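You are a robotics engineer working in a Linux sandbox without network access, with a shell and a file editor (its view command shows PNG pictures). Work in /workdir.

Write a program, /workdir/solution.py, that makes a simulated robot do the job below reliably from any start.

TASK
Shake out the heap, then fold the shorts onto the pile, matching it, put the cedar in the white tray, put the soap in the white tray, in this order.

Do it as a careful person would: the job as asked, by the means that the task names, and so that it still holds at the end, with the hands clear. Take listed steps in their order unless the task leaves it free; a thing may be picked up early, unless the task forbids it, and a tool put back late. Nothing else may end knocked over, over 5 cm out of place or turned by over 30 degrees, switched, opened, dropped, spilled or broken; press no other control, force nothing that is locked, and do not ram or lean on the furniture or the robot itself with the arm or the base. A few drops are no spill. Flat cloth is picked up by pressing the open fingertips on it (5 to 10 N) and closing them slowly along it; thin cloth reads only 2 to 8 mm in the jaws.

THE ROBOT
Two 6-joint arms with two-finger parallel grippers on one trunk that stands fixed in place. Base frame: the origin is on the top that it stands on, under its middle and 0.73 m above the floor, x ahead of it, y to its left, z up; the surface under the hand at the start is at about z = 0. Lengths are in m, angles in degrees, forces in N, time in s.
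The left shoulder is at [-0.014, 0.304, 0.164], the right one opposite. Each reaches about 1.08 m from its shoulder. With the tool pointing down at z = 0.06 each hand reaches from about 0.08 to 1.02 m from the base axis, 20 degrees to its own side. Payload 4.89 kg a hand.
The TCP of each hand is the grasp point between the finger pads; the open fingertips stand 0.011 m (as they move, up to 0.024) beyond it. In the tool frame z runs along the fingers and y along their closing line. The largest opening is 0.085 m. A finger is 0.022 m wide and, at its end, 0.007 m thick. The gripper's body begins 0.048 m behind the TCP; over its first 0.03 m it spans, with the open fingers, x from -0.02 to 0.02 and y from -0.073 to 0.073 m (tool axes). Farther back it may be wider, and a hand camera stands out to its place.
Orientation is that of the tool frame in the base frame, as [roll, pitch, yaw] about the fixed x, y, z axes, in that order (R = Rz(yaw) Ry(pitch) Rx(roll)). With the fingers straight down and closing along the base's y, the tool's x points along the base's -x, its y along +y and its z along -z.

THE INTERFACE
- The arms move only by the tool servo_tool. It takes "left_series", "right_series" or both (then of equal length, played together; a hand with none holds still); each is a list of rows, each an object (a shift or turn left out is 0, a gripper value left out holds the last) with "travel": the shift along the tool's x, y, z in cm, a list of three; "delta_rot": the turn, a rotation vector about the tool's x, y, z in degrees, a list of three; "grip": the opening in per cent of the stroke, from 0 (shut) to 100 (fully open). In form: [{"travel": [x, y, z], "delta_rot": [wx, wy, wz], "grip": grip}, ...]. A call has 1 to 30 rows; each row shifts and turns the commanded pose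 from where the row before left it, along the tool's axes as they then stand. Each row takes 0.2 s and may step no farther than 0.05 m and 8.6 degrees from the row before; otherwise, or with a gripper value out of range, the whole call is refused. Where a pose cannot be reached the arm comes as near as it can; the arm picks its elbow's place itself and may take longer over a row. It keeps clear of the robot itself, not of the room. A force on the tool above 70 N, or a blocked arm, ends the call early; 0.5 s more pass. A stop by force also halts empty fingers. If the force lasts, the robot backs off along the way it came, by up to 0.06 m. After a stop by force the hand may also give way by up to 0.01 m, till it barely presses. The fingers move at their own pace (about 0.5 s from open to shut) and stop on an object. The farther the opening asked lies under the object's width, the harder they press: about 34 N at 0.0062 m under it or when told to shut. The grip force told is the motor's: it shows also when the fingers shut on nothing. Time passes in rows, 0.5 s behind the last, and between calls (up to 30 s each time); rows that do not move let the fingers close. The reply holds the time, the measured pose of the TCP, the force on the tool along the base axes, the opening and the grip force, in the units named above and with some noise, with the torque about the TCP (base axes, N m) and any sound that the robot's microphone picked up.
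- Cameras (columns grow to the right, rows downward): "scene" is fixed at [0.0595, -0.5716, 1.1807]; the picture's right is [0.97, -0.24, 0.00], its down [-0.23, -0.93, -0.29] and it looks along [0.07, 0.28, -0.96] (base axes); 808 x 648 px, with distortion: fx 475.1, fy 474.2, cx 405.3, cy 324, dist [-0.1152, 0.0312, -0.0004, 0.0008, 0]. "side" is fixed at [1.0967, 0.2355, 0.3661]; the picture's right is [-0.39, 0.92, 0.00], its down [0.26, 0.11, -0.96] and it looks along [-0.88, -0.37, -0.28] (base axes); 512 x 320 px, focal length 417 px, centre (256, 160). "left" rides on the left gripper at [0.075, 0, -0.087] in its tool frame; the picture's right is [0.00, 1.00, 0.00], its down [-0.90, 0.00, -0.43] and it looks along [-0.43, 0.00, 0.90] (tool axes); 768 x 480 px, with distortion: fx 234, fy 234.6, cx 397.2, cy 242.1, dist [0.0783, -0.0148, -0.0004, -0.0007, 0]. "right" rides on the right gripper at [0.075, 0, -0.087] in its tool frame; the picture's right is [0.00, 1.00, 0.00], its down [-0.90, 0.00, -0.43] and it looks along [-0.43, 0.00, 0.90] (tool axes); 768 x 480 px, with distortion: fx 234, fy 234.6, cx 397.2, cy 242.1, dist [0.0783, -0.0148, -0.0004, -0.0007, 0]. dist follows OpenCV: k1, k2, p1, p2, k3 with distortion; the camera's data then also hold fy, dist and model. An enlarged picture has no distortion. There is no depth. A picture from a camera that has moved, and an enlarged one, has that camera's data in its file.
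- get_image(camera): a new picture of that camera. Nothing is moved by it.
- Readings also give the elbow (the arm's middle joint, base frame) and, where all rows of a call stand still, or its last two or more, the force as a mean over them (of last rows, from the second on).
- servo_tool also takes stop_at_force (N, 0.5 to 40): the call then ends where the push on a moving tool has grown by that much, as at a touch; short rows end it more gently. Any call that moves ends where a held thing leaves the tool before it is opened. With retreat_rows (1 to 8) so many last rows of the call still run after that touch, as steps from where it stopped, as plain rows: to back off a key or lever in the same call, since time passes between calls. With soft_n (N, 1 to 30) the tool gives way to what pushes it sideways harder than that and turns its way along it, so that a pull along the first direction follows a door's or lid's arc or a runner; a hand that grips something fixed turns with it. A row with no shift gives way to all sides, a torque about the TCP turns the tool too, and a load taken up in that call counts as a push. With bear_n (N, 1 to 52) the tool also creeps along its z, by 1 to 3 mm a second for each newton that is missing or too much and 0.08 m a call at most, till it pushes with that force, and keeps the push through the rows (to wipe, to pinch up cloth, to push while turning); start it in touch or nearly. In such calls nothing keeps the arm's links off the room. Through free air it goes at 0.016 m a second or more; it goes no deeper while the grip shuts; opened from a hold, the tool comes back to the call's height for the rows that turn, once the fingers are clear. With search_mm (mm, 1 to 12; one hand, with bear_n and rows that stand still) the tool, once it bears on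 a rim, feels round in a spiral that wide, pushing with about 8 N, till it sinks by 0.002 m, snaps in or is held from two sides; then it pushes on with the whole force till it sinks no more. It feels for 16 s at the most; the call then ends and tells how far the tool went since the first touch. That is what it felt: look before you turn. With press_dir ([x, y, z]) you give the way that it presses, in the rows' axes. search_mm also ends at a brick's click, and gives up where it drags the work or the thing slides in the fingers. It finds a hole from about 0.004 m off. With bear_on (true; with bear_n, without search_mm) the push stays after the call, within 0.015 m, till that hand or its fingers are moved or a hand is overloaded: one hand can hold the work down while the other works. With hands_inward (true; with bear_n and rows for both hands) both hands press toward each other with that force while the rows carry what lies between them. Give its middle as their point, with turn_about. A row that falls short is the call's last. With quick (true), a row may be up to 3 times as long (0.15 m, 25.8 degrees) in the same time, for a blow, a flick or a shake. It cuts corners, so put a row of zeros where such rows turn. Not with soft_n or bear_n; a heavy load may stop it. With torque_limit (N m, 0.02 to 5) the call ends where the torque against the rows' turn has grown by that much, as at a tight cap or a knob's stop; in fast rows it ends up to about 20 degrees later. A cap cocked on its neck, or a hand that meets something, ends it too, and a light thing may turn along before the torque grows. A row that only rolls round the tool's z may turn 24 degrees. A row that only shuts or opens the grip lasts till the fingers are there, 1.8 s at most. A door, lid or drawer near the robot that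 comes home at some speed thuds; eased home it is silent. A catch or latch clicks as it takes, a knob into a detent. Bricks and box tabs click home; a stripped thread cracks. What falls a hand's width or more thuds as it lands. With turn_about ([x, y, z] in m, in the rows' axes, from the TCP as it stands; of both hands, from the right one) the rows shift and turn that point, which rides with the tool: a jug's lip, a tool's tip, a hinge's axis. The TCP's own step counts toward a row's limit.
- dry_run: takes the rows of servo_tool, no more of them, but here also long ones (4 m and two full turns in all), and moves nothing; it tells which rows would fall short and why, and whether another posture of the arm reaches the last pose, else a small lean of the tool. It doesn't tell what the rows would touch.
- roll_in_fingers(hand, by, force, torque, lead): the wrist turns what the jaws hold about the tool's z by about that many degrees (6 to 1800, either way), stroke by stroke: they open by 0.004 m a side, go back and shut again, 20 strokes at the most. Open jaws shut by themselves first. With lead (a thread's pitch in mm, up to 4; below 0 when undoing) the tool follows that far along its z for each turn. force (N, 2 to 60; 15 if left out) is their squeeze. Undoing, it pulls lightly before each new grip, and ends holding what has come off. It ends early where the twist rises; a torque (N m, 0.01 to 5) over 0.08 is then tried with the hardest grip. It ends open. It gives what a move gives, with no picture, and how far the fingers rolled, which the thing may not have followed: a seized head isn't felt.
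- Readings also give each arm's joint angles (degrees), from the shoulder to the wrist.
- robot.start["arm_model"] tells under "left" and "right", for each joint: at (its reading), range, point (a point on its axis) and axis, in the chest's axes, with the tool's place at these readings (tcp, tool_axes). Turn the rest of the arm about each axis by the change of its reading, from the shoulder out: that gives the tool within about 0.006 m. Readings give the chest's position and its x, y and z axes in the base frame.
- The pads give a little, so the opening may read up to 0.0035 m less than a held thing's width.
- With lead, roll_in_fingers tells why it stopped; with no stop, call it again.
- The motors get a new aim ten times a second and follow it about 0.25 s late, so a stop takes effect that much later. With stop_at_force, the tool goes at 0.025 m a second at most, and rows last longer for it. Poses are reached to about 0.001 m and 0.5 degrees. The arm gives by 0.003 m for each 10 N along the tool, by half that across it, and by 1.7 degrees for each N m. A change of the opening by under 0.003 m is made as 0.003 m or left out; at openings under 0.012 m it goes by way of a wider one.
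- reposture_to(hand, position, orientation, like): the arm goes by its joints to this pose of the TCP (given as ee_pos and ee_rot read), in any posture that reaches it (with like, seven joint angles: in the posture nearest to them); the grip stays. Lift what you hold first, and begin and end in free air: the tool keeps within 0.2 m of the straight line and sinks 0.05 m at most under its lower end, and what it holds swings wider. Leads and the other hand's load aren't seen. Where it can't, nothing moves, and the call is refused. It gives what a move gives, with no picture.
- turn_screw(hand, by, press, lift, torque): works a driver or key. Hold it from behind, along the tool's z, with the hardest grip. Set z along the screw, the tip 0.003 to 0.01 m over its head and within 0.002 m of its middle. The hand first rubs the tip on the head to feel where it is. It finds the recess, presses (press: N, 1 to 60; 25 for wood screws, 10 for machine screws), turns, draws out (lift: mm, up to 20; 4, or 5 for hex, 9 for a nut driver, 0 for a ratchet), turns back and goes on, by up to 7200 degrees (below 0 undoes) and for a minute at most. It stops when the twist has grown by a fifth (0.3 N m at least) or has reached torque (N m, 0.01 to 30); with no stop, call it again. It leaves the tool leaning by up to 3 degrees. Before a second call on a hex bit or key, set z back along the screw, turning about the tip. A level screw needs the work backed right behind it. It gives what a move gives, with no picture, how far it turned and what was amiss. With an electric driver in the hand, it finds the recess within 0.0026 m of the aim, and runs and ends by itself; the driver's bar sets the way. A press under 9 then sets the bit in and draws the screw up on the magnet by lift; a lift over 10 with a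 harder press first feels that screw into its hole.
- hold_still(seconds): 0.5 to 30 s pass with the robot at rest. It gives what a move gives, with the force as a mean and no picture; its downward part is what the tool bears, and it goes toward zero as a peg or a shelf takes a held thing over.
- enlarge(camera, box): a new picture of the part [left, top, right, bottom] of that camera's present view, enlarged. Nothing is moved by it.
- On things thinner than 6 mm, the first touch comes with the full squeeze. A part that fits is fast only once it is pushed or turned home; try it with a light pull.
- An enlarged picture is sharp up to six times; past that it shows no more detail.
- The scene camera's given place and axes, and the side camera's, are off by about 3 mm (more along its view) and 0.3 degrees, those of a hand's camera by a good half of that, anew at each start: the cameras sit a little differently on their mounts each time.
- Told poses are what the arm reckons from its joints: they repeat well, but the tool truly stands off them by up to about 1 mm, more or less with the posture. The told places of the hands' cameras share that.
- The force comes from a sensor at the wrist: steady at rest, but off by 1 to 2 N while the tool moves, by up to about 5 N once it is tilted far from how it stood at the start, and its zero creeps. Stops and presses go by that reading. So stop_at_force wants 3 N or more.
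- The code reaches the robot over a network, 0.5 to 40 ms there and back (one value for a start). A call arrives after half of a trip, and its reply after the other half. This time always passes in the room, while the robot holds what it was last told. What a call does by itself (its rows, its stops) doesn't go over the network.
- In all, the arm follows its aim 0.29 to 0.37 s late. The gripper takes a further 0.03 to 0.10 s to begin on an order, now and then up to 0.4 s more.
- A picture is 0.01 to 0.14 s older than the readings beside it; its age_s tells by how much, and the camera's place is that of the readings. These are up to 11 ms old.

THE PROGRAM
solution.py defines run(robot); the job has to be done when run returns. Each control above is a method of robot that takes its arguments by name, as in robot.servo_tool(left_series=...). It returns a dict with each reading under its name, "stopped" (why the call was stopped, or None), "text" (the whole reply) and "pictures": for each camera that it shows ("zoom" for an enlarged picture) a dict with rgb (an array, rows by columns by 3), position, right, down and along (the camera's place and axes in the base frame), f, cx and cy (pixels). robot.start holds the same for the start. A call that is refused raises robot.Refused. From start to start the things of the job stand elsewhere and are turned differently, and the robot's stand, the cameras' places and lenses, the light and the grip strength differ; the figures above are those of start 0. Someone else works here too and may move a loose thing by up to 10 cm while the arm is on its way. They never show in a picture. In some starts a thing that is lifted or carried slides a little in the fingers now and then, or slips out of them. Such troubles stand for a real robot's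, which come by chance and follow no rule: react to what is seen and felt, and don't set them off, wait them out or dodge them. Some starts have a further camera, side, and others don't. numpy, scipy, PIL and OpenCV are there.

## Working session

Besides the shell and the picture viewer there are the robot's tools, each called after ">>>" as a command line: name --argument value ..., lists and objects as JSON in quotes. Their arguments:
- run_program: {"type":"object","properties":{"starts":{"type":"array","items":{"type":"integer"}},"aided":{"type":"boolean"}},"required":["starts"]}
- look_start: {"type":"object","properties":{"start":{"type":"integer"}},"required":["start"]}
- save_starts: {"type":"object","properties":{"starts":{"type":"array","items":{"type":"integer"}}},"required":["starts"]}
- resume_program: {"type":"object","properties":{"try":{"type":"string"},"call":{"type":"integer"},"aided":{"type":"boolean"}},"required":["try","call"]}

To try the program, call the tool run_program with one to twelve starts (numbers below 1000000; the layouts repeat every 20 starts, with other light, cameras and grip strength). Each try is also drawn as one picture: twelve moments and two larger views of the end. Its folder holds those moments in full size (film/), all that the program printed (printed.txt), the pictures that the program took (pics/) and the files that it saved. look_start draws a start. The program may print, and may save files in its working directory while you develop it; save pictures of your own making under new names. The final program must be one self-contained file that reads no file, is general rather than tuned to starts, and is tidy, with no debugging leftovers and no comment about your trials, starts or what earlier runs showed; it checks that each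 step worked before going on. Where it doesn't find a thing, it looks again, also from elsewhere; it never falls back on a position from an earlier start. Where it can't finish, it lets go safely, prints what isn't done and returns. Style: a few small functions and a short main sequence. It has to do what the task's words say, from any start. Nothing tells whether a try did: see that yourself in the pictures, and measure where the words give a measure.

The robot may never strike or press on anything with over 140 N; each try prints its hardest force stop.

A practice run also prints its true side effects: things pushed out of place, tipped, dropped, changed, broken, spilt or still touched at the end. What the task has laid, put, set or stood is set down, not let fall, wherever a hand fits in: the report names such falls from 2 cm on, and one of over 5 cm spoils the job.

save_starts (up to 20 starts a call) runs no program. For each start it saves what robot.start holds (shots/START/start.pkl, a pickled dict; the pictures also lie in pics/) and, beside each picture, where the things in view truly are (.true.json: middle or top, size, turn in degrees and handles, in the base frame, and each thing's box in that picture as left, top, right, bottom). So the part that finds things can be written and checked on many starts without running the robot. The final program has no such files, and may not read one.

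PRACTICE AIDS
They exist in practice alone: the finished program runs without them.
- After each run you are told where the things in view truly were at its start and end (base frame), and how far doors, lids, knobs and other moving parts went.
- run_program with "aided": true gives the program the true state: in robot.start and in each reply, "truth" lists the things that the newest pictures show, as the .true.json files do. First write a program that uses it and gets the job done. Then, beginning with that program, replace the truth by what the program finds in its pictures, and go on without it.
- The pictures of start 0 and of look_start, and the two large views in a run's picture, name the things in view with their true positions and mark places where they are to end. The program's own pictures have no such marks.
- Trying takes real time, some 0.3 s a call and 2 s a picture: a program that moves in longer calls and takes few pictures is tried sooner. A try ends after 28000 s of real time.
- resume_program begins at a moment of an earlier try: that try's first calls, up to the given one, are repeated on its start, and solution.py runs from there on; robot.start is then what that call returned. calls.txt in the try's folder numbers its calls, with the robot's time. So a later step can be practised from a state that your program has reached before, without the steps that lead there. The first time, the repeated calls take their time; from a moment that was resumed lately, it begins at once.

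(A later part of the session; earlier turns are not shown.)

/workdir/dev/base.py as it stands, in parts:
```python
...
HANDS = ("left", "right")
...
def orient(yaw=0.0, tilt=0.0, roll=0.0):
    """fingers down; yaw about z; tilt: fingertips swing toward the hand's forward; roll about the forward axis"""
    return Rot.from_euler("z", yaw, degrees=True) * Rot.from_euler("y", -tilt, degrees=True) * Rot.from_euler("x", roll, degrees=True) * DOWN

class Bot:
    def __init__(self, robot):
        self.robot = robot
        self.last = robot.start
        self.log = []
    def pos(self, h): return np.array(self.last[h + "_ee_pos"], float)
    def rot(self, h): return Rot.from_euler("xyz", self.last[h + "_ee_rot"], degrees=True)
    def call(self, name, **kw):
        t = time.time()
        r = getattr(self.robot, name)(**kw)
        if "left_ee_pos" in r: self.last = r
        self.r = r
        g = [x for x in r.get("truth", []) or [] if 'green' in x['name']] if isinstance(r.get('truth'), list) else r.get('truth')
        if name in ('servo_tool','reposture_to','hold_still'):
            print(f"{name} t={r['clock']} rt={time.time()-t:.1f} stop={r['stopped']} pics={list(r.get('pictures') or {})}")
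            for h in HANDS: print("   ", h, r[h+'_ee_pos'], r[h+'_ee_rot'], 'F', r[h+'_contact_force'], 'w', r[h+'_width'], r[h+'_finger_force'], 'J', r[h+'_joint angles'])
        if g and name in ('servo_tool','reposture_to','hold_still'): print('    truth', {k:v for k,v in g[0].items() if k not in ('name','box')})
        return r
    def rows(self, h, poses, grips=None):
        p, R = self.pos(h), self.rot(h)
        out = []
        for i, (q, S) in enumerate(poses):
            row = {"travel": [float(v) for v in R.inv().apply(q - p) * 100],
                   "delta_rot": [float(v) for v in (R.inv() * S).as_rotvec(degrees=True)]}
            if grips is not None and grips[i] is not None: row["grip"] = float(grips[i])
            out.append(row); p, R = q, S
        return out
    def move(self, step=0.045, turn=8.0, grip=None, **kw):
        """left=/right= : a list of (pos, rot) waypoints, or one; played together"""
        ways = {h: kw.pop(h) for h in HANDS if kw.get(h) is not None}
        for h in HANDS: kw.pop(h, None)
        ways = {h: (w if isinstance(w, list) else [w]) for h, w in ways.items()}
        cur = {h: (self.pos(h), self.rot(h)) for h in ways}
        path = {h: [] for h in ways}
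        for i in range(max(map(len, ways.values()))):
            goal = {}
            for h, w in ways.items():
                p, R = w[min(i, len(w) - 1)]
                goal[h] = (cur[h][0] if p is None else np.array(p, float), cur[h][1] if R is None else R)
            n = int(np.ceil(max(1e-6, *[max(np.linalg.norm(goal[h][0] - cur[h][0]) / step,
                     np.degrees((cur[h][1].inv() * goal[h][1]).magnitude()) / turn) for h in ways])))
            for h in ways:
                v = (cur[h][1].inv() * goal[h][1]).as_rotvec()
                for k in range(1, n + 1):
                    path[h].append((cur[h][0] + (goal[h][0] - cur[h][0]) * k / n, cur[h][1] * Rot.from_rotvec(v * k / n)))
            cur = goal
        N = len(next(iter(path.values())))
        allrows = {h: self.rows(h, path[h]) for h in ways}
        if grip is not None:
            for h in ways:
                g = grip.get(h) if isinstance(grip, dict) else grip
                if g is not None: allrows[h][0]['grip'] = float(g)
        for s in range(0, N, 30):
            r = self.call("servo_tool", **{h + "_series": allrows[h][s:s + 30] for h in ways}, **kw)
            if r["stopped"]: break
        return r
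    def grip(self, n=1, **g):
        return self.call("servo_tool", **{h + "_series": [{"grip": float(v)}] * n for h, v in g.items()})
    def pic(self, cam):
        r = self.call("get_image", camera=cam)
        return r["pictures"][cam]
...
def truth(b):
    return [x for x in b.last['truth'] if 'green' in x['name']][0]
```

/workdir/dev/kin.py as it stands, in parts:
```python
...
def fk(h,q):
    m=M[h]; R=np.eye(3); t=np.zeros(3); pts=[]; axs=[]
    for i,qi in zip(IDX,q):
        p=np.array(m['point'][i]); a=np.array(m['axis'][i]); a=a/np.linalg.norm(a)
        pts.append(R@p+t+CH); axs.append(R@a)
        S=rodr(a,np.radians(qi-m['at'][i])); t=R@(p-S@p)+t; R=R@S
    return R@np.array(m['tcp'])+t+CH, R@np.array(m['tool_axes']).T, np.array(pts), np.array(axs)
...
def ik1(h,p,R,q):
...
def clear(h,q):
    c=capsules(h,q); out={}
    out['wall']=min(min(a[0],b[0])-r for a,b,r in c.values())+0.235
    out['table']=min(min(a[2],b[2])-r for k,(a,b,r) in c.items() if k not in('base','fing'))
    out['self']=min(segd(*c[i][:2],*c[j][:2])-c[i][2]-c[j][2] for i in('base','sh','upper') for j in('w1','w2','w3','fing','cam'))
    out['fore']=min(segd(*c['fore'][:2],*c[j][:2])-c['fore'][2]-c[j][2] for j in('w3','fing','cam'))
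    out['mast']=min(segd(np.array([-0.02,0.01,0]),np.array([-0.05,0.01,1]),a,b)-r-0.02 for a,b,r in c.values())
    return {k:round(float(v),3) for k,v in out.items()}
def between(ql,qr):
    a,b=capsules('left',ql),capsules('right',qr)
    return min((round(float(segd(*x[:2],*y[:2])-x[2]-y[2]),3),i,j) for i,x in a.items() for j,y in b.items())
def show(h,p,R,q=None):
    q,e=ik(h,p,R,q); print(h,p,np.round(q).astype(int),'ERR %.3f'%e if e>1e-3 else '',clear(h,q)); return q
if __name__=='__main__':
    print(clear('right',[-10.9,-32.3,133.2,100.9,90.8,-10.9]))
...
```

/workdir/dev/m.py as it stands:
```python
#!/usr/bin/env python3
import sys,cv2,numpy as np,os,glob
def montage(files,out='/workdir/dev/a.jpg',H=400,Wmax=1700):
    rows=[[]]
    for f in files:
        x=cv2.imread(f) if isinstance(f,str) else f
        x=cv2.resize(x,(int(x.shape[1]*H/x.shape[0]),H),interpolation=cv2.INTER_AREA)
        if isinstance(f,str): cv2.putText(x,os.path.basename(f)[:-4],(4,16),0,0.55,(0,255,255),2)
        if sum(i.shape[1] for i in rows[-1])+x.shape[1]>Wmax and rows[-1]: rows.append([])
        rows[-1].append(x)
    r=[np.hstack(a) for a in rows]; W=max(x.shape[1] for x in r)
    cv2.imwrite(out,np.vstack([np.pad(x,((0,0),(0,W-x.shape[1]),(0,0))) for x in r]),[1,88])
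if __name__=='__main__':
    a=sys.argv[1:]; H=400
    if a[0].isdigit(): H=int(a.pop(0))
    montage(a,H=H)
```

```bash
cd /workdir; ls runs/004_start0/pics/*.png; dev/m.py 400 runs/004_start0/pics/0{06,08,1}*.png; sed -n 17,40p runs/004_start0/printed.txt | sed 's/.corners.: .*.top_z/ top_z/' | cut -c1-220
```

```text
runs/004_start0/pics/000_left.png
runs/004_start0/pics/000_right.png
runs/004_start0/pics/000_scene.png
runs/004_start0/pics/000_side.png
runs/004_start0/pics/007_left.png
runs/004_start0/pics/010_left.png
runs/004_start0/pics/012_left.png
runs/004_start0/pics/014_left.png
runs/004_start0/pics/017_side.png
runs/004_start0/pics/022_side.png
runs/004_start0/pics/023_right.png
hold_still t=14.7 rt=4.2 stop=None pics=[]
    left [0.3998, 0.0999, 0.2997] [179.3, 80.1, 114.4] F [-1.7, -0.1, 2.1] w 0.0853 0.1 J [-7.4, -4.3, 0.0, 152.7, 208.6, 20.2, -28.4]
    right [0.422, -0.3188, 0.6186] [-179.8, -0.5, 179.6] F [-0.5, 0.2, -2.7] w 0.0044 5.9 J [-5.1, -3.7, 0.0, 49.5, 45.3, 90.2, -4.7]
    truth {'centre': [0.415, -0.318, 0.374],  top_z': 0.617, 'own_corners': [[0.319, -0.345, 0.139], [0.408, -0.366, 0.415], [0.501, -0.356, 0.303], [0.435, -0.288, 0.16]], 'lies_open': 0.11, 'neck': [0.492, -0.304, 0.25
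servo_tool t=17.0 rt=8.0 stop=None pics=[]
    left [0.3923, -0.1985, 0.1881] [179.6, 80.0, 114.5] F [-1.5, 0.7, 2.6] w 0.0853 0.1 J [43.3, 39.5, 0.0, 117.1, 235.9, 68.5, -4.1]
    right [0.4222, -0.3186, 0.619] [-179.8, -0.5, 179.6] F [-0.2, 0.0, -2.7] w 0.0044 5.4 J [-5.0, -3.6, 0.0, 49.4, 45.3, 90.3, -4.6]
    truth {'centre': [0.414, -0.316, 0.374],  top_z': 0.617, 'own_corners': [[0.317, -0.345, 0.14], [0.409, -0.365, 0.415], [0.501, -0.348, 0.302], [0.431, -0.284, 0.161]], 'lies_open': 0.11, 'neck': [0.486, -0.297, 0.25
servo_tool t=18.6 rt=6.0 stop=None pics=[]
    left [0.4357, -0.2937, 0.1688] [179.7, 80.0, 114.7] F [-2.2, 1.0, 2.4] w 0.0853 0.1 J [47.4, 49.2, 0.0, 98.0, 226.6, 72.6, -3.2]
    right [0.4222, -0.3186, 0.619] [-179.8, -0.5, 179.6] F [0.0, 0.3, -2.9] w 0.0044 6.2 J [-5.0, -3.6, 0.0, 49.4, 45.3, 90.3, -4.6]
    truth {'centre': [0.417, -0.334, 0.374],  top_z': 0.617, 'own_corners': [[0.289, -0.384, 0.15], [0.414, -0.373, 0.417], [0.509, -0.348, 0.304], [0.447, -0.338, 0.159]], 'lies_open': 0.11, 'neck': [0.476, -0.308, 0.25
servo_tool t=19.9 rt=4.8 stop=None pics=[]
    left [0.4356, -0.2936, 0.1687] [179.8, 80.0, 114.7] F [-2.2, 0.8, 2.3] w 0.0 27.5 J [47.4, 49.2, 0.0, 98.0, 226.7, 72.6, -3.2]
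    right [0.4222, -0.3186, 0.619] [-179.8, -0.5, 179.6] F [0.1, 0.1, -2.8] w 0.0044 6.5 J [-5.1, -3.6, 0.0, 49.4, 45.3, 90.3, -4.6]
    truth {'centre': [0.417, -0.323, 0.373],  top_z': 0.617, 'own_corners': [[0.323, -0.301, 0.133], [0.412, -0.377, 0.418], [0.507, -0.345, 0.302], [0.451, -0.342, 0.159]], 'lies_open': 0.1, 'neck': [0.47, -0.31, 0.25]}
servo_tool t=22.4 rt=12.0 stop=None pics=[]
    left [0.4015, -0.2493, 0.5498] [-179.8, 59.7, 115.3] F [-2.2, 0.9, 1.2] w 0.0 27.7 J [47.9, 11.1, 0.0, 78.1, 147.8, 75.3, -8.7]
    right [0.421, -0.4998, 0.5493] [179.8, 0.3, -179.9] F [-0.1, 0.4, -1.9] w 0.0044 5.4 J [-33.9, -11.8, 0.0, 69.3, 57.6, 89.7, -34.0]
    truth {'centre': [0.417, -0.511, 0.303],  top_z': 0.547, 'own_corners': [[0.313, -0.516, 0.062], [0.406, -0.559, 0.35], [0.509, -0.55, 0.236], [0.451, -0.534, 0.088]], 'lies_open': 0.1, 'neck': [0.479, -0.511, 0.181]
servo_tool t=23.6 rt=8.1 stop=None pics=[]
    left [0.4015, -0.2494, 0.5498] [-179.8, 59.9, 115.2] F [-2.3, 1.1, 1.1] w 0.0 27.1 J [47.9, 11.1, 0.0, 78.3, 148.1, 75.3, -8.7]
    right [0.4209, -0.4997, 0.5498] [179.9, 0.4, -179.9] F [0.2, 0.3, 0.6] w 0.0853 0.0 J [-33.9, -11.9, 0.0, 69.2, 57.7, 89.7, -34.0]
    truth {'centre': [0.423, -0.495, 0.031],  top_z': 0.094, 'own_corners': [[0.311, -0.484, 0.001], [0.425, -0.584, 0.001], [0.526, -0.465, 0.005], [0.454, -0.501, 0.002]], 'lies_open': 0.16, 'neck': [0.487, -0.463, 0.0[ WARN:0@0.009] global loadsave.cpp:275 findDecoder imread_('runs/004_start0/pics/006*.png'): can't open/read file: check file path/integrity
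Traceback (most recent call last):
  File "/workdir/dev/m.py", line 16, in <module>
    montage(a,H=H)
    ~~~~~~~^^^^^^^
  File "/workdir/dev/m.py", line 7, in montage
    x=cv2.resize(x,(int(x.shape[1]*H/x.shape[0]),H),interpolation=cv2.INTER_AREA)
                        ^^^^^^^
AttributeError: 'NoneType' object has no attribute 'shape'
```

View /workdir/dev/a.jpg

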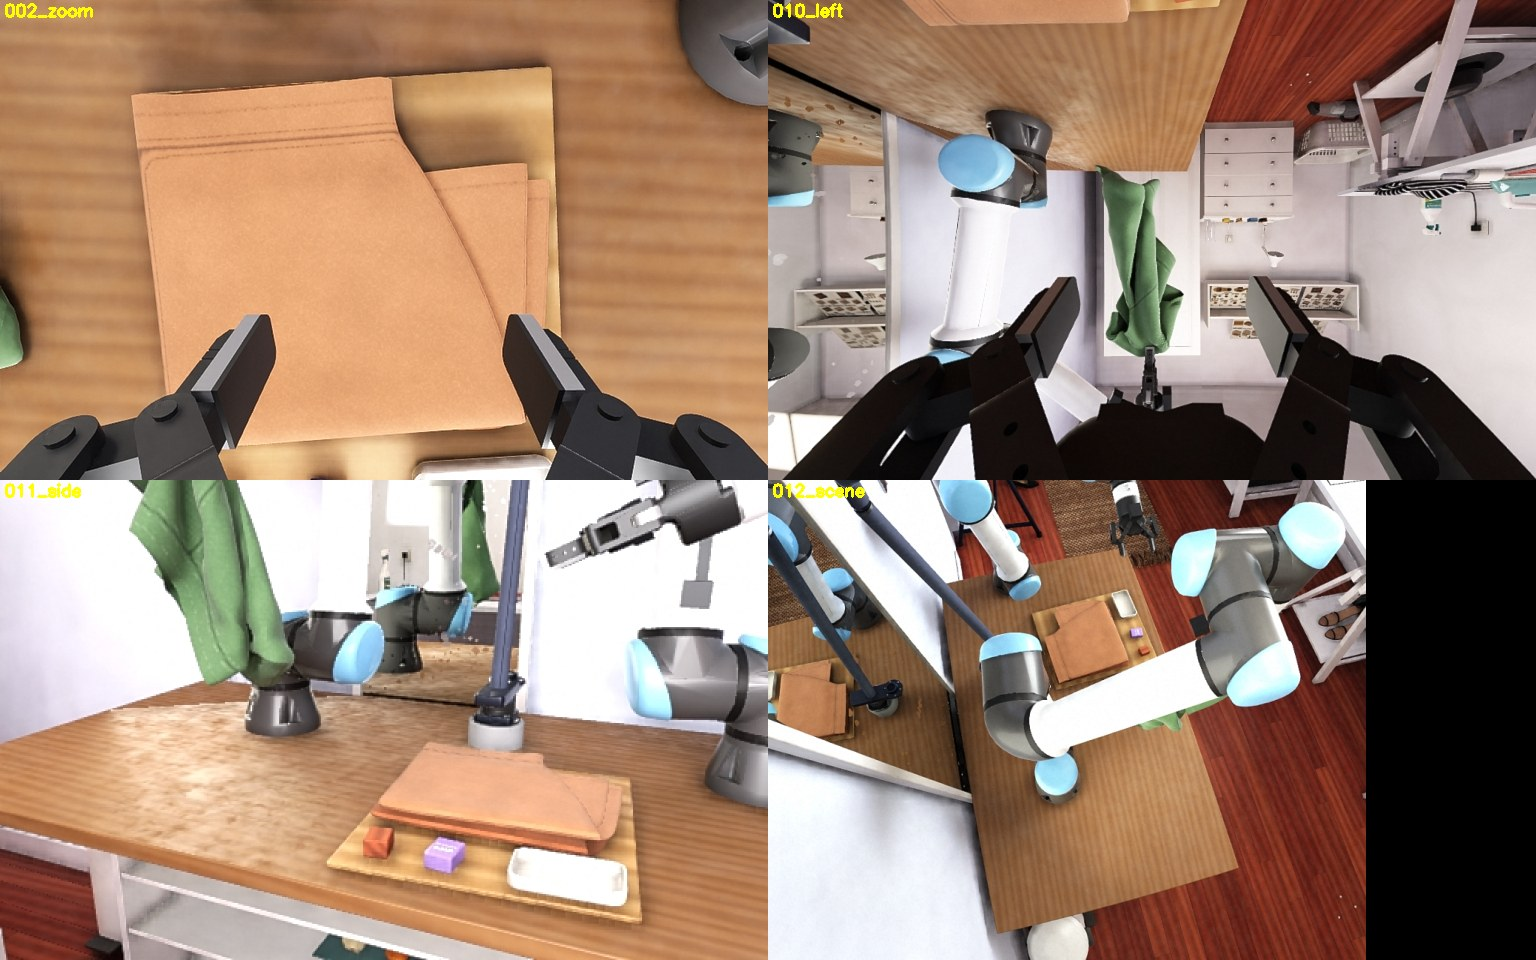

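```bash
cd /workdir; cat > dev/m.py <<'E'
#!/usr/bin/env python3
"""m.py RUN [-h H] [from [to]] | files"""
import sys,cv2,numpy as np,os,glob
def montage(files,out='/workdir/dev/a.jpg',H=300,Wmax=1500):
    rows=[[]]
    for f in files:
        x=cv2.imread(f) if isinstance(f,str) else f
        x=cv2.resize(x,(int(x.shape[1]*H/x.shape[0]),H),interpolation=cv2.INTER_AREA)
        if isinstance(f,str): cv2.putText(x,os.path.basename(f)[:-4],(4,16),0,0.55,(0,255,255),2)
        if sum(i.shape[1] for i in rows[-1])+x.shape[1]>Wmax and rows[-1]: rows.append([])
        rows[-1].append(x)
    r=[np.hstack(a) for a in rows]; W=max(x.shape[1] for x in r)
    cv2.imwrite(out,np.vstack([np.pad(x,((0,0),(0,W-x.shape[1]),(0,0))) for x in r]),[1,88])
def rundir(n): return sorted(glob.glob('/workdir/runs/%03d_*'%int(n)))[0]
if __name__=='__main__':
    if os.path.exists('/workdir/dev/a.jpg'): os.remove('/workdir/dev/a.jpg')
    a=sys.argv[1:]; H=300
    if '-h' in a: i=a.index('-h'); H=int(a[i+1]); del a[i:i+2]
    if a[0].isdigit():
        fs=sorted(glob.glob(rundir(a[0])+'/pics/*.png'))
        num=lambda f:int(os.path.basename(f)[:3])
        if len(a)>1 and ',' in a[1]: fs=[f for f in fs if num(f) in [int(x) for x in a[1].split(',') if x]]
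        else:
            lo=int(a[1]) if len(a)>1 else 1; hi=int(a[2]) if len(a)>2 else 999
            fs=[f for f in fs if lo<=num(f)<=hi]
        a=fs
    montage([f for f in a if os.path.exists(f)],H=H)
E
python3 - <<'E'
s=open('dev/base.py').read()
i=s.index("    def call(self"); j=s.index("    def rows(self")
s=s[:i]+'''    def call(self, name, **kw):
        t = time.time()
        r = getattr(self.robot, name)(**kw)
        self.n += 1
        if "left_ee_pos" in r: self.last = r
        self.r = r
        g = [x for x in r.get("truth") or [] if 'green' in x['name']]
        with open('log.txt', 'a') as f:
            f.write(f"#{self.n} {name} t={r.get('clock')} rt={time.time()-t:.1f} {r['stopped'] or ''} {kw.get('camera','')}\\n")
            if name in ('servo_tool','reposture_to','hold_still'):
                for h in HANDS:
                    if name != 'servo_tool' or h+'_series' in kw:
                        f.write(f"   {h[0]} {np.round(r[h+'_ee_pos'],3)} F {r[h+'_contact_force']} w {r[h+'_width']} {r[h+'_finger_force']} J {np.round(r[h+'_joint angles']).astype(int)[[0,1,3,4,5,6]]}\\n")
                if g: f.write(f"   T {g[0]['own_corners']} n {g[0]['neck']} open {g[0]['lies_open']} top {g[0]['top_z']}\\n".replace(', ',' '))
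        if r['stopped']: print(self.n, r['stopped'][:150])
        return r
'''+s[j:]
s=s.replace("self.log = []","self.n = 0")
open('dev/base.py','w').write(s)
E
dev/m.py 4 7 14 -h 400
```

```text
(no output)
```

View /workdir/dev/a.jpg

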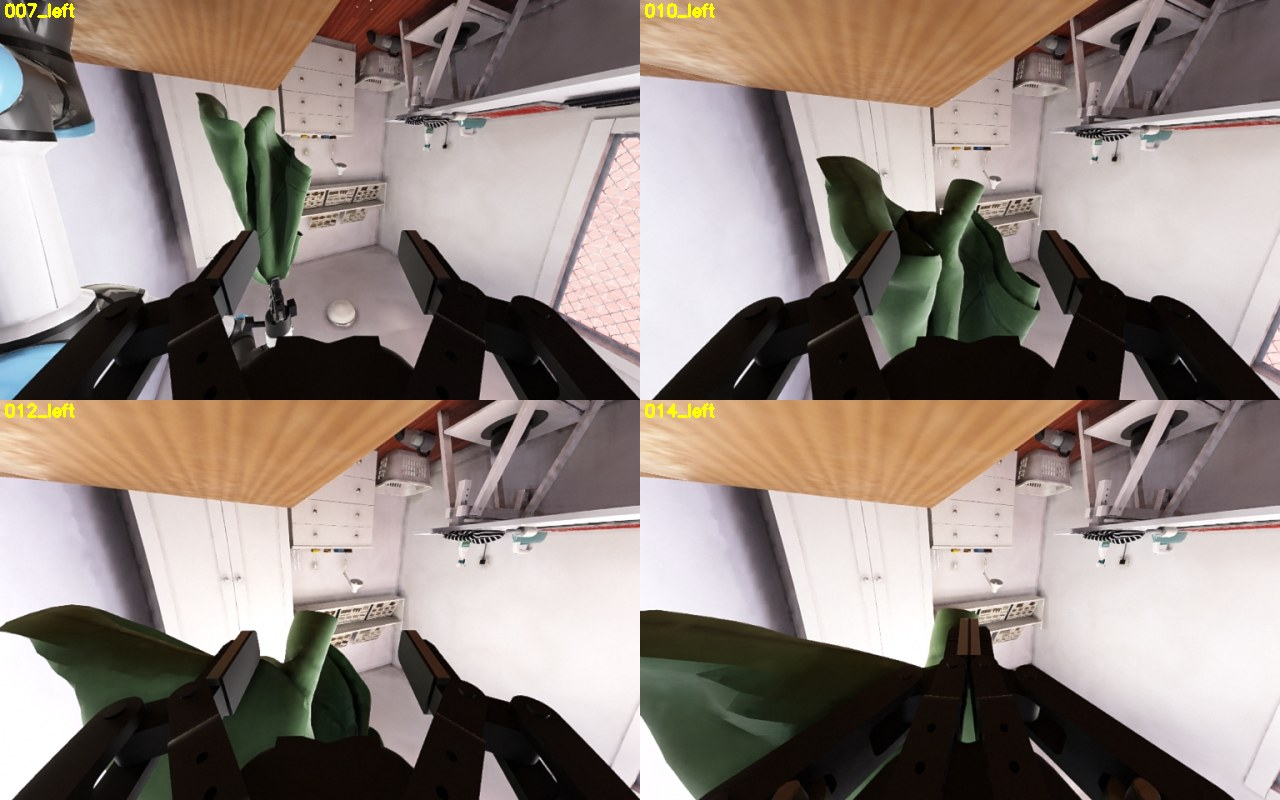

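```bash
cd /workdir; cat > solution.py <<'E'
import sys; sys.path.insert(0,'/workdir/dev')
from base import *

def corner(b,i): return np.array(truth(b)['own_corners'][i])
def run(robot):
    b = Bot(robot)
    b.move(right=([0.42, -0.32, 0.67], orient(0, 10)))
    c = corner(b,3); R=orient(-80,95); z=R.apply([0,0,1])
    b.move(left=[(c-0.1*z+[0,0,-0.05],R),(c+[0,0,-0.05],R)])
    c = corner(b,3)
    b.move(left=(c+0.008*z+[0,0,0.012],R), step=0.025)
    b.pic('left')
    b.move(left=(None,None), grip=0)
    b.pic('left')
    if b.last['left_width']<0.001: return
    b.move(left=([0.40,-0.22,0.55],orient(-65,60)), right=([0.42, -0.5, 0.55], orient(0, 0)))
    b.pic('side')
    b.move(right=(None,None), grip=100)
    b.move(left=([0.40,-0.3,0.75],orient(-65,80)), right=([0.5, -0.62, 0.4], orient(-60, -70)))
    b.call('hold_still', seconds=1)
    b.pic('side'); b.pic('right')
E
cat runs/004_start0/calls.txt | head -8
```

```text
1 3.3 s servo_tool
2 4.3 s servo_tool
3 10.0 s servo_tool
4 13.2 s servo_tool
5 14.7 s hold_still
6 14.7 s get_image
7 17.0 s servo_tool
8 17.0 s get_image
```

>>> resume_program --try "004_start0" --call 6 --aided true

```text
start 0: the program ran to its end; ended at 30 s after 13 calls; force stops 0; side effects: shorts is still touched; picture: runs/005_start0/film.png
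truly, at the start (base frame, m): green shorts middle [0.299, -0.319, 0.033], its own corners (two of the hem, then the upper outer ends) [[0.253, -0.309, 0.001], [0.262, -0.438, 0.001], [0.367, -0.437, 0.006], [0.392, -0.289, 0.002]], the middle of its top edge [0.319, -0.395, 0.001], 18% lying open; cedar middle [0.481, -0.028, 0.02], turned 100.0 degrees; cedar dish top [0.467, 0.186, 0.012], turned 94.0 degrees; soap middle [0.476, 0.052, 0.018], turned 85.0 degrees; white tray middle [0.467, 0.186, 0.017], turned 94.0 degrees; linen board middle [0.317, 0.082, 0.004], turned 94.0 degrees; folded orange shorts middle [0.264, 0.082, 0.032], turned 95.0 degrees; folded orange shorts middle [0.283, 0.082, 0.016], turned 92.0 degrees
truly, at the end (base frame, m): green shorts middle [0.396, -0.316, 0.473], its own corners (two of the hem, then the upper outer ends) [[0.421, -0.248, 0.347], [0.327, -0.335, 0.131], [0.535, -0.274, 0.462], [0.399, -0.294, 0.734]], the middle of its top edge [0.474, -0.302, 0.626], 11% lying open; cedar middle [0.481, -0.029, 0.02], turned 100.0 degrees; cedar dish top [0.467, 0.188, 0.012], turned 94.0 degrees; soap middle [0.476, 0.051, 0.018], turned 85.0 degrees
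2 stopped in row 8 (left hand): the arm was blocked; the commanded pose is now the measured one
```

```bash
cd /workdir; cat runs/005_start0/log.txt; dev/m.py 5 -h 300
```

```text
#1 servo_tool t=15.8 rt=3.3  
   r [ 0.42 -0.32  0.67] F [0.1, 0.8, -1.6] w 0.0044 6.1 J [-6 -6 45 49 89 -6]
   T [[0.343 -0.341 0.184] [0.43 -0.372 0.469] [0.526 -0.34 0.361] [0.474 -0.305 0.214]] n [0.497 -0.296 0.309] open 0.11 top 0.667
#2 servo_tool t=17.8 rt=7.2 stopped in row 8 (left hand): the arm was blocked; the commanded pose is now the measured one 
   l [ 0.442 -0.125  0.197] F [-2.0, 1.3, 3.8] w 0.0853 0.1 J [ 26  45 116 252  40   1]
   T [[0.334 -0.337 0.185] [0.431 -0.37 0.469] [0.521 -0.33 0.359] [0.463 -0.298 0.213]] n [0.488 -0.287 0.308] open 0.11 top 0.667
#3 servo_tool t=20.2 rt=7.4  
   l [ 0.464 -0.306  0.225] F [-1.9, 1.8, 3.1] w 0.0853 0.1 J [ 41  56  84 236  51   4]
   T [[0.334 -0.346 0.185] [0.43 -0.374 0.47] [0.521 -0.34 0.36] [0.463 -0.309 0.212]] n [0.49 -0.296 0.308] open 0.11 top 0.667
#4 get_image t=None rt=1.9  left
#5 servo_tool t=22.1 rt=5.8  
   l [ 0.464 -0.306  0.225] F [-2.0, 1.5, 2.7] w 0.0027 33.8 J [ 41  56  84 236  51   4]
   T [[0.336 -0.334 0.185] [0.431 -0.374 0.47] [0.522 -0.337 0.36] [0.465 -0.303 0.208]] n [0.487 -0.297 0.307] open 0.11 top 0.667
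#6 get_image t=None rt=2.2  left
#7 servo_tool t=24.3 rt=10.4  
   l [ 0.399 -0.22   0.55 ] F [-1.9, 0.9, 1.0] w 0.0027 34.0 J [ 46   7  83 148  73 -10]
   r [ 0.42  -0.499  0.55 ] F [0.0, 0.6, -0.7] w 0.0044 5.7 J [-34 -12  69  57  90 -34]
   T [[0.371 -0.257 0.151] [0.396 -0.507 0.343] [0.425 -0.361 0.259] [0.395 -0.209 0.537]] n [0.425 -0.237 0.398] open 0.18 top 0.577
#8 get_image t=None rt=1.0  side
#9 servo_tool t=25.8 rt=5.7  
   r [ 0.42 -0.5   0.55] F [0.1, 0.5, 0.3] w 0.0847 0.0 J [-34 -12  69  58  90 -34]
   T [[0.495 -0.274 0.165] [0.292 -0.208 0.002] [0.52 -0.317 0.247] [0.395 -0.209 0.537]] n [0.463 -0.26 0.41] open 0.13 top 0.575
#10 servo_tool t=28.9 rt=11.5  
   l [ 0.401 -0.3    0.75 ] F [-1.9, 0.7, 0.7] w 0.0027 33.4 J [ 51  22  48 150  76  -2]
   r [ 0.499 -0.621  0.4  ] F [-0.2, 1.7, -2.6] w 0.0847 0.1 J [-47  35  45  11  78   4]
   T [[0.418 -0.245 0.347] [0.312 -0.329 0.133] [0.53 -0.261 0.463] [0.399 -0.294 0.734]] n [0.473 -0.298 0.626] open 0.11 top 0.773
#11 hold_still t=30.5 rt=4.4  
   l [ 0.401 -0.3    0.75 ] F [-1.9, 0.4, 0.4] w 0.0027 33.9 J [ 51  22  48 150  76  -2]
   r [ 0.499 -0.621  0.4  ] F [-0.2, 1.9, -2.3] w 0.0847 0.0 J [-47  35  45  11  78   4]
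   T [[0.421 -0.247 0.347] [0.327 -0.334 0.131] [0.535 -0.273 0.462] [0.399 -0.294 0.734]] n [0.474 -0.302 0.626] open 0.11 top 0.773
#12 get_image t=None rt=0.8  side
#13 get_image t=None rt=1.9  right
```

View /workdir/dev/a.jpg

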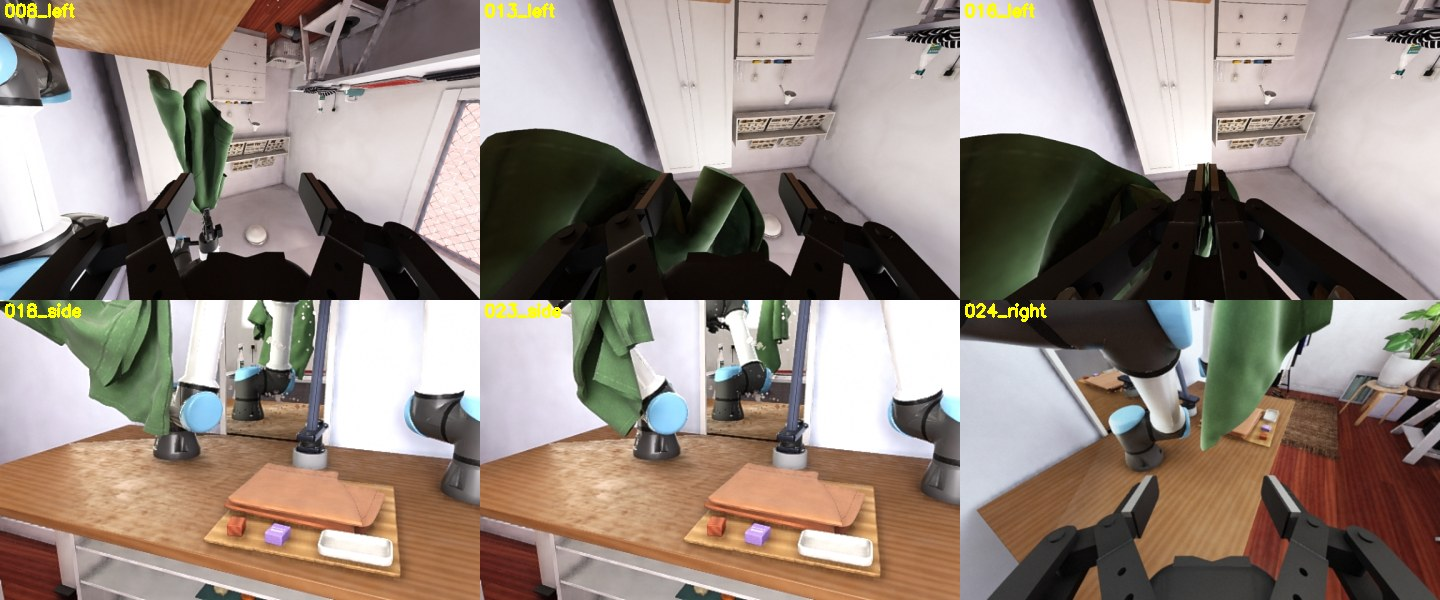

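```bash
cd /workdir; python3 - <<'E'
s=open('dev/base.py').read()
s=s.replace("""        N = len(next(iter(path.values())))
""","""        N = len(next(iter(path.values())))
        self.check(path)
""")
s=s.replace("""    def grip(self""","""    def check(self, path):
        import kin
        q = {h: np.array(self.last[h + '_joint angles'])[kin.IDX] for h in HANDS}
        N = len(next(iter(path.values()))); worst = {}
        for i in list(range(1, N - 1, 2)) + [N - 1]:
            for h in path:
                q[h], e = kin.ik1(h, path[h][i][0], path[h][i][1].as_matrix(), q[h])
                c = kin.clear(h, q[h]); c['ik'] = 0.023 - e
                for k, v in c.items():
                    if v < worst.get(h + ' ' + k, (0.02,))[0]: worst[h + ' ' + k] = (round(float(v), 3), i)
            v = kin.between(q['left'], q['right'])
            if v[0] < worst.get('between', (0.015,))[0]: worst['between'] = v + (i,)
        if worst:
            open('log.txt', 'a').write(f'   WARN {worst}\\n'); print('WARN', self.n + 1, worst)
    def grip(self""")
open('dev/base.py','w').write(s)
s=open('dev/kin.py').read()
s=s.replace("""    return {k:round""","""    out['board']=min([min(x[2] for x in (a,b) if True)-r-0.045 for k,(a,b,r) in c.items() if k not in('base','fing','sh') and any(0.08<x[0]<0.58 and -0.15<x[1]<0.42 for x in (a,b))]+[1])
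    return {k:round""")
open('dev/kin.py','w').write(s)
E
cd dev; python3 - <<'E'
from kin import *
from base import *
for yaw in (-60,-30,0):
  for t in (-50,-70,-90):
    print(yaw,t,end=' '); q=show('right',[0.535,-0.273,0.462],orient(yaw,t)); print('      ',fk('right',q)[2][[2,3]].round(2).tolist())
for yaw in (0,30,60):
    print(yaw,end=' '); q=show('right',[0.535,-0.273,0.462],orient(yaw,45)); print('      ',fk('right',q)[2][[2,3]].round(2).tolist())
E
```

```text
-60 -50 right [0.535, -0.273, 0.462] [-15  13  61  34  57  33]  {'wall': 0.225, 'table': 0.102, 'self': 0.267, 'fore': 0.073, 'mast': 0.215, 'board': 1.0}
       [[0.16, -0.44, 0.58], [0.52, -0.54, 0.68]]
-60 -70 right [0.535, -0.273, 0.462] [-18  20  59  16  51  17]  {'wall': 0.225, 'table': 0.102, 'self': 0.222, 'fore': 0.071, 'mast': 0.221, 'board': 1.0}
       [[0.2, -0.46, 0.56], [0.57, -0.58, 0.63]]
-60 -90 right [0.535, -0.273, 0.462] [-19  27  60  -3  49   0]  {'wall': 0.225, 'table': 0.102, 'self': 0.18, 'fore': 0.07, 'mast': 0.223, 'board': 1.0}
       [[0.24, -0.48, 0.54], [0.61, -0.6, 0.56]]
-30 -50 right [0.535, -0.273, 0.462] [-7 27 40 20 73 15]  {'wall': 0.225, 'table': 0.102, 'self': 0.215, 'fore': 0.078, 'mast': 0.202, 'board': 1.0}
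       [[0.25, -0.44, 0.54], [0.61, -0.48, 0.69]]
-30 -70 right [0.535, -0.273, 0.462] [-9 37 33  1 70  8]  {'wall': 0.225, 'table': 0.102, 'self': 0.159, 'fore': 0.077, 'mast': 0.204, 'board': 1.0}
       [[0.31, -0.45, 0.5], [0.68, -0.51, 0.64]]
-30 -90 right [0.535, -0.273, 0.462] [ -9  43  34 -13  69   0]  {'wall': 0.225, 'table': 0.102, 'self': 0.125, 'fore': 0.077, 'mast': 0.205, 'board': 1.0}
       [[0.35, -0.46, 0.47], [0.72, -0.52, 0.56]]
0 -50 right [0.535, -0.273, 0.462] [ 1 37 24 11 89  1]  {'wall': 0.225, 'table': 0.102, 'self': 0.186, 'fore': 0.078, 'mast': 0.193, 'board': 1.0}
       [[0.32, -0.41, 0.5], [0.66, -0.4, 0.69]]
0 -70 right [0.535, -0.273, 0.462] [  1  70   2 -32  89   0] ERR 0.179 {'wall': 0.225, 'table': 0.102, 'self': 0.113, 'fore': 0.025, 'mast': 0.193, 'board': 1.0}
       [[0.46, -0.41, 0.31], [0.83, -0.4, 0.44]]
0 -90 right [0.535, -0.273, 0.462] [  1  78   2 -46  89   0] ERR 0.218 {'wall': 0.225, 'table': 0.102, 'self': 0.131, 'fore': 0.043, 'mast': 0.193, 'board': 1.0}
       [[0.48, -0.41, 0.25], [0.86, -0.4, 0.32]]
0 right [0.535, -0.273, 0.462] [  2 -21 111 135  92   2]  {'wall': 0.075, 'table': 0.102, 'self': 0.252, 'fore': 0.082, 'mast': 0.192, 'board': 1.0}
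       [[-0.09, -0.42, 0.56], [0.3, -0.4, 0.56]]
30 right [0.535, -0.273, 0.462] [-13 -23 110 123  61 -34]  {'wall': 0.071, 'table': 0.102, 'self': 0.251, 'fore': 0.074, 'mast': 0.161, 'board': 1.0}
       [[-0.1, -0.38, 0.55], [0.28, -0.46, 0.57]]
60 right [0.535, -0.273, 0.462] [-20 -17 100  93  46 -76]  {'wall': 0.119, 'table': 0.102, 'self': 0.269, 'fore': 0.07, 'mast': 0.162, 'board': 1.0}
       [[-0.05, -0.37, 0.57], [0.31, -0.51, 0.62]]
```

```bash
cd /workdir; cat > solution.py <<'E'
import sys; sys.path.insert(0,'/workdir/dev')
from base import *

def corner(b,i): return np.array(truth(b)['own_corners'][i])
def run(robot):
    b = Bot(robot)
    R=orient(-35,-60); z=R.apply([0,0,1])
    b.move(left=([0.38,-0.3,0.66],orient(-65,70)), right=([0.62,-0.5,0.42],R))
    b.move(right=(corner(b,2)-0.1*z,R))
    b.pic('right')
    b.move(right=(corner(b,2)+0.012*z,R), step=0.025)
    b.pic('right')
    b.move(right=(None,None), grip=0)
    if b.last['right_width']<0.001: return
    b.move(left=([0.52,-0.22,0.52],orient(-65,30)), right=([0.52, -0.50, 0.52], orient(-60, -30)))
    b.pic('side')
    b.move(right=([0.52, -0.62, 0.52],None), step=0.01, stop_at_force=4)
    b.pic('side'); b.pic('scene')
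E
wc -l runs/005_start0/calls.txt; tail -2 runs/005_start0/calls.txt
```

```text
19 runs/005_start0/calls.txt
18 30.5 s get_image
19 30.5 s get_image
```

>>> resume_program --try "005_start0" --call 17 --aided true

```text
start 0: the program ran to its end; ended at 45 s after 11 calls; force stops 0; side effects: shorts is still touched; picture: runs/006_start0/film.png
truly, at the start (base frame, m): green shorts middle [0.299, -0.319, 0.033], its own corners (two of the hem, then the upper outer ends) [[0.253, -0.309, 0.001], [0.262, -0.438, 0.001], [0.367, -0.437, 0.006], [0.392, -0.289, 0.002]], the middle of its top edge [0.319, -0.395, 0.001], 18% lying open; cedar middle [0.481, -0.028, 0.02], turned 100.0 degrees; cedar dish top [0.467, 0.186, 0.012], turned 94.0 degrees; soap middle [0.476, 0.052, 0.018], turned 85.0 degrees; white tray middle [0.467, 0.186, 0.017], turned 94.0 degrees; linen board middle [0.317, 0.082, 0.004], turned 94.0 degrees; folded orange shorts middle [0.264, 0.082, 0.032], turned 95.0 degrees; folded orange shorts middle [0.283, 0.082, 0.016], turned 92.0 degrees
truly, at the end (base frame, m): green shorts middle [0.507, -0.428, 0.382], its own corners (two of the hem, then the upper outer ends) [[0.497, -0.246, 0.112], [0.546, -0.515, 0.17], [0.465, -0.547, 0.476], [0.513, -0.207, 0.516]], the middle of its top edge [0.51, -0.379, 0.526], 13% lying open; cedar middle [0.481, -0.029, 0.02], turned 100.0 degrees; cedar dish top [0.467, 0.188, 0.012], turned 94.0 degrees; soap middle [0.476, 0.051, 0.018], turned 85.0 degrees
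WARN 1 {'right table': (-0.219, 3), 'right ik': (-0.701, 3)}
9 stopped in row 10 (right hand): the force on the tool changed by as much as was asked; the commanded pose now lies on the row's line, as far along as
```

```bash
cd /workdir; cat runs/006_start0/log.txt; dev/m.py 6 22 -h 400
```

```text
   WARN {'right table': (-0.219, 3), 'right ik': (-0.701, 3)}
#1 servo_tool t=32.0 rt=4.8  
   l [ 0.38 -0.3   0.66] F [-2.5, 0.6, 0.3] w 0.0027 33.8 J [ 53  17  61 148  79  -4]
   r [ 0.597 -0.521  0.415] F [0.0, 0.2, -3.8] w 0.0847 0.0 J [-29  55   2  -4  81   5]
   T [[0.381 -0.247 0.257] [0.287 -0.335 0.04] [0.497 -0.322 0.352] [0.377 -0.291 0.645]] n [0.448 -0.322 0.526] open 0.11 top 0.684
#2 servo_tool t=33.5 rt=6.0  
   r [ 0.567 -0.372  0.403] F [0.1, -0.7, -3.8] w 0.0847 0.0 J [-17  34  42  17  75   9]
   T [[0.406 -0.199 0.271] [0.229 -0.177 0.077] [0.387 -0.326 0.335] [0.377 -0.291 0.645]] n [0.413 -0.342 0.514] open 0.13 top 0.684
#3 get_image t=None rt=2.1  right
#4 servo_tool t=36.0 rt=8.0  
   r [ 0.379 -0.321  0.328] F [0.3, -0.3, -3.5] w 0.0847 0.2 J [-18   4  93  39  75   8]
   T [[0.362 -0.235 0.258] [0.245 -0.337 0.048] [0.3 -0.369 0.35] [0.377 -0.291 0.645]] n [0.37 -0.375 0.521] open 0.1 top 0.684
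#5 get_image t=None rt=1.5  right
#6 servo_tool t=39.1 rt=10.0  
   r [ 0.379 -0.32   0.328] F [0.5, 0.2, -2.6] w 0.0041 33.6 J [-18   4  93  39  75   8]
   T [[0.384 -0.246 0.257] [0.26 -0.331 0.045] [0.328 -0.344 0.332] [0.377 -0.291 0.645]] n [0.361 -0.358 0.516] open 0.08 top 0.684
#7 servo_tool t=41.1 rt=9.5  
   l [ 0.52 -0.22  0.52] F [-2.0, 1.1, -0.8] w 0.0027 33.4 J [ 41  28  40  96  78 -22]
   r [ 0.519 -0.499  0.521] F [0.2, 1.4, -3.5] w 0.0041 33.8 J [-34  15  44  32  77  23]
   T [[0.472 -0.238 0.114] [0.571 -0.456 0.172] [0.474 -0.498 0.472] [0.514 -0.205 0.515]] n [0.497 -0.353 0.499] open 0.14 top 0.559
#8 get_image t=None rt=1.0  side
#9 servo_tool t=45.1 rt=16.3 stopped in row 10 (right hand): the force on the tool changed by as much as was asked; the commanded pose now lies on the row's line, as far along as the tool got 
   r [ 0.52  -0.573  0.521] F [0.5, 2.8, -3.4] w 0.0041 34.2 J [-40  21  36  28  80  18]
   T [[0.496 -0.245 0.112] [0.546 -0.516 0.17] [0.465 -0.547 0.476] [0.513 -0.207 0.516]] n [0.51 -0.379 0.526] open 0.13 top 0.553
#10 get_image t=None rt=1.7  side
#11 get_image t=None rt=1.7  scene
```

View /workdir/dev/a.jpg

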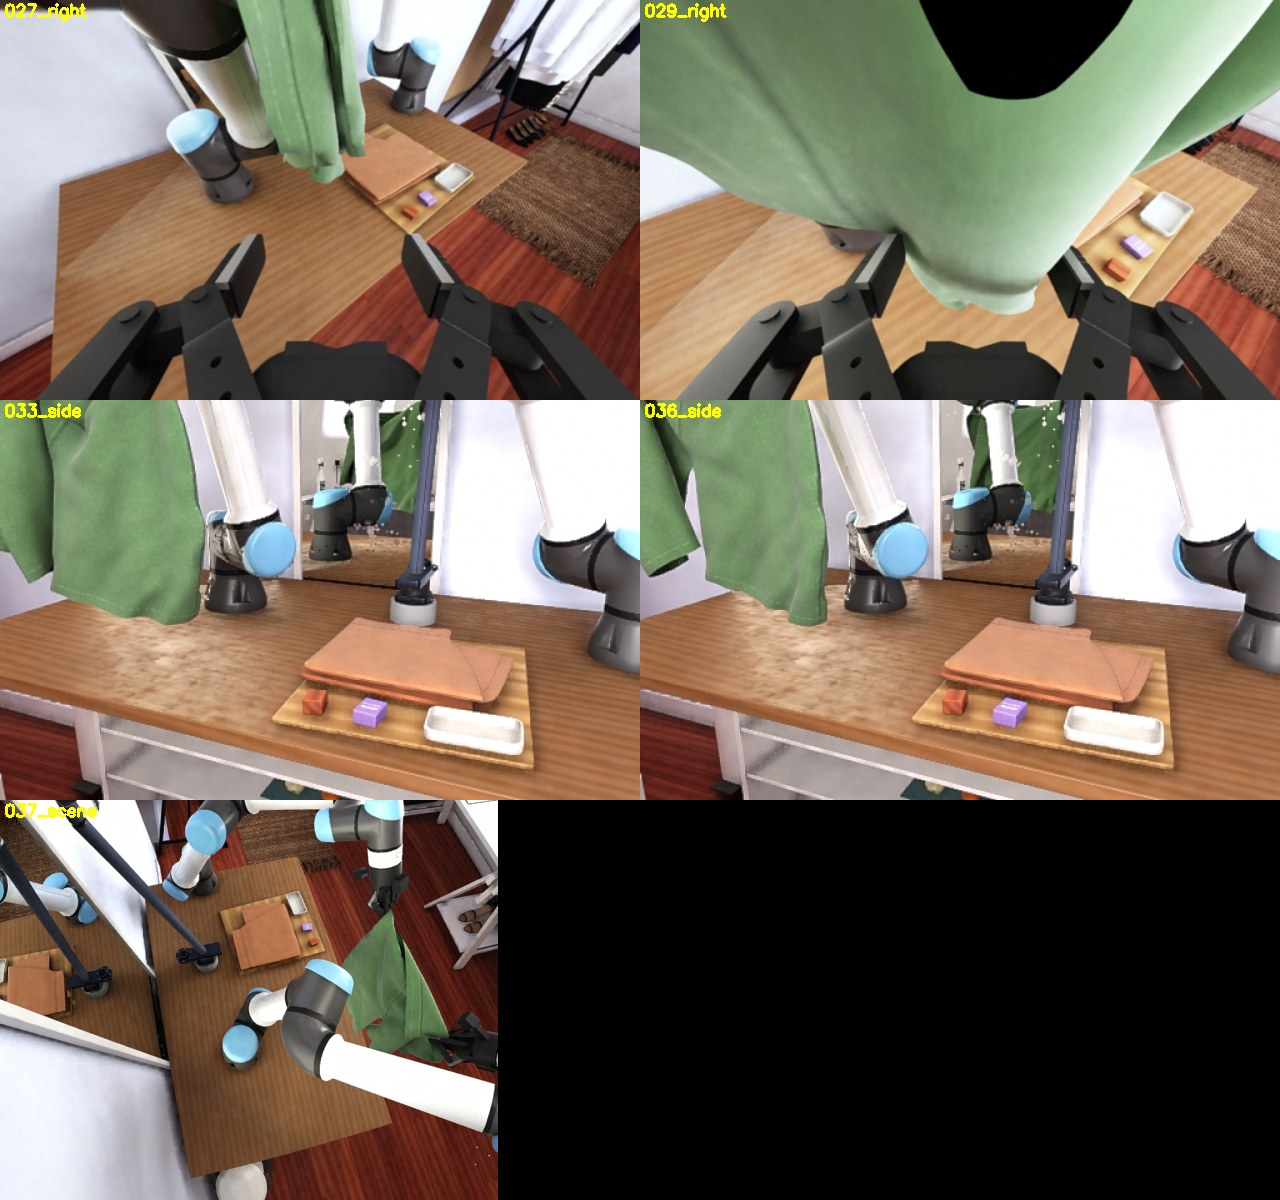

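```bash
cd /workdir; cat > solution.py <<'E'
import sys; sys.path.insert(0,'/workdir/dev')
from base import *

def run(robot):
    b = Bot(robot)
    L,R=orient(-75,40),orient(-70,-35)
    b.move(left=[([0.64,-0.22,0.5],L),([0.62,-0.22,0.1],L)], right=[([0.64,-0.57,0.5],R),([0.62,-0.57,0.1],R)], step=0.035)
    b.pic('side')
    b.move(left=[([0.5,-0.22,0.06],L),([0.2,-0.22,0.03],L)], right=[([0.5,-0.57,0.06],R),([0.2,-0.57,0.03],R)], step=0.03)
    b.pic('side')
    b.move(left=(None,None), right=(None,None), grip=60)
    b.move(left=[([0.2,-0.17,0.1],L),([0.38,-0.3,0.33],orient(0,-25))], right=[([0.2,-0.63,0.12],R),([0.15,-0.8,0.3],orient(-60,0))], grip=100)
    b.pic('left'); b.pic('side'); b.pic('scene')
E
wc -l runs/006_start0/calls.txt
```

```text
28 runs/006_start0/calls.txt
```

>>> resume_program --try "006_start0" --call 26 --aided true

```text
start 0: the program ran to its end; ended at 58 s after 9 calls; force stops 0; side effects: none; picture: runs/007_start0/film.png
truly, at the start (base frame, m): green shorts middle [0.299, -0.319, 0.033], its own corners (two of the hem, then the upper outer ends) [[0.253, -0.309, 0.001], [0.262, -0.438, 0.001], [0.367, -0.437, 0.006], [0.392, -0.289, 0.002]], the middle of its top edge [0.319, -0.395, 0.001], 18% lying open; cedar middle [0.481, -0.028, 0.02], turned 100.0 degrees; cedar dish top [0.467, 0.186, 0.012], turned 94.0 degrees; soap middle [0.476, 0.052, 0.018], turned 85.0 degrees; white tray middle [0.467, 0.186, 0.017], turned 94.0 degrees; linen board middle [0.317, 0.082, 0.004], turned 94.0 degrees; folded orange shorts middle [0.264, 0.082, 0.032], turned 95.0 degrees; folded orange shorts middle [0.283, 0.082, 0.016], turned 92.0 degrees
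truly, at the end (base frame, m): green shorts middle [0.31, -0.419, 0.011], its own corners (two of the hem, then the upper outer ends) [[0.574, -0.211, 0.013], [0.522, -0.589, 0.002], [0.167, -0.498, 0.001], [0.188, -0.208, 0.009]], the middle of its top edge [0.184, -0.372, 0.031], 64% lying open; cedar middle [0.481, -0.029, 0.02], turned 100.0 degrees; cedar dish top [0.467, 0.188, 0.012], turned 94.0 degrees; soap middle [0.476, 0.051, 0.018], turned 85.0 degrees
WARN 1 {'right table': (-0.218, 3), 'right ik': (-0.88, 3)}
WARN 3 {'left board': (-0.012, 26)}
WARN 5 {'left board': (-0.013, 0)}
WARN 6 {'left ik': (-0.285, 15)}
```

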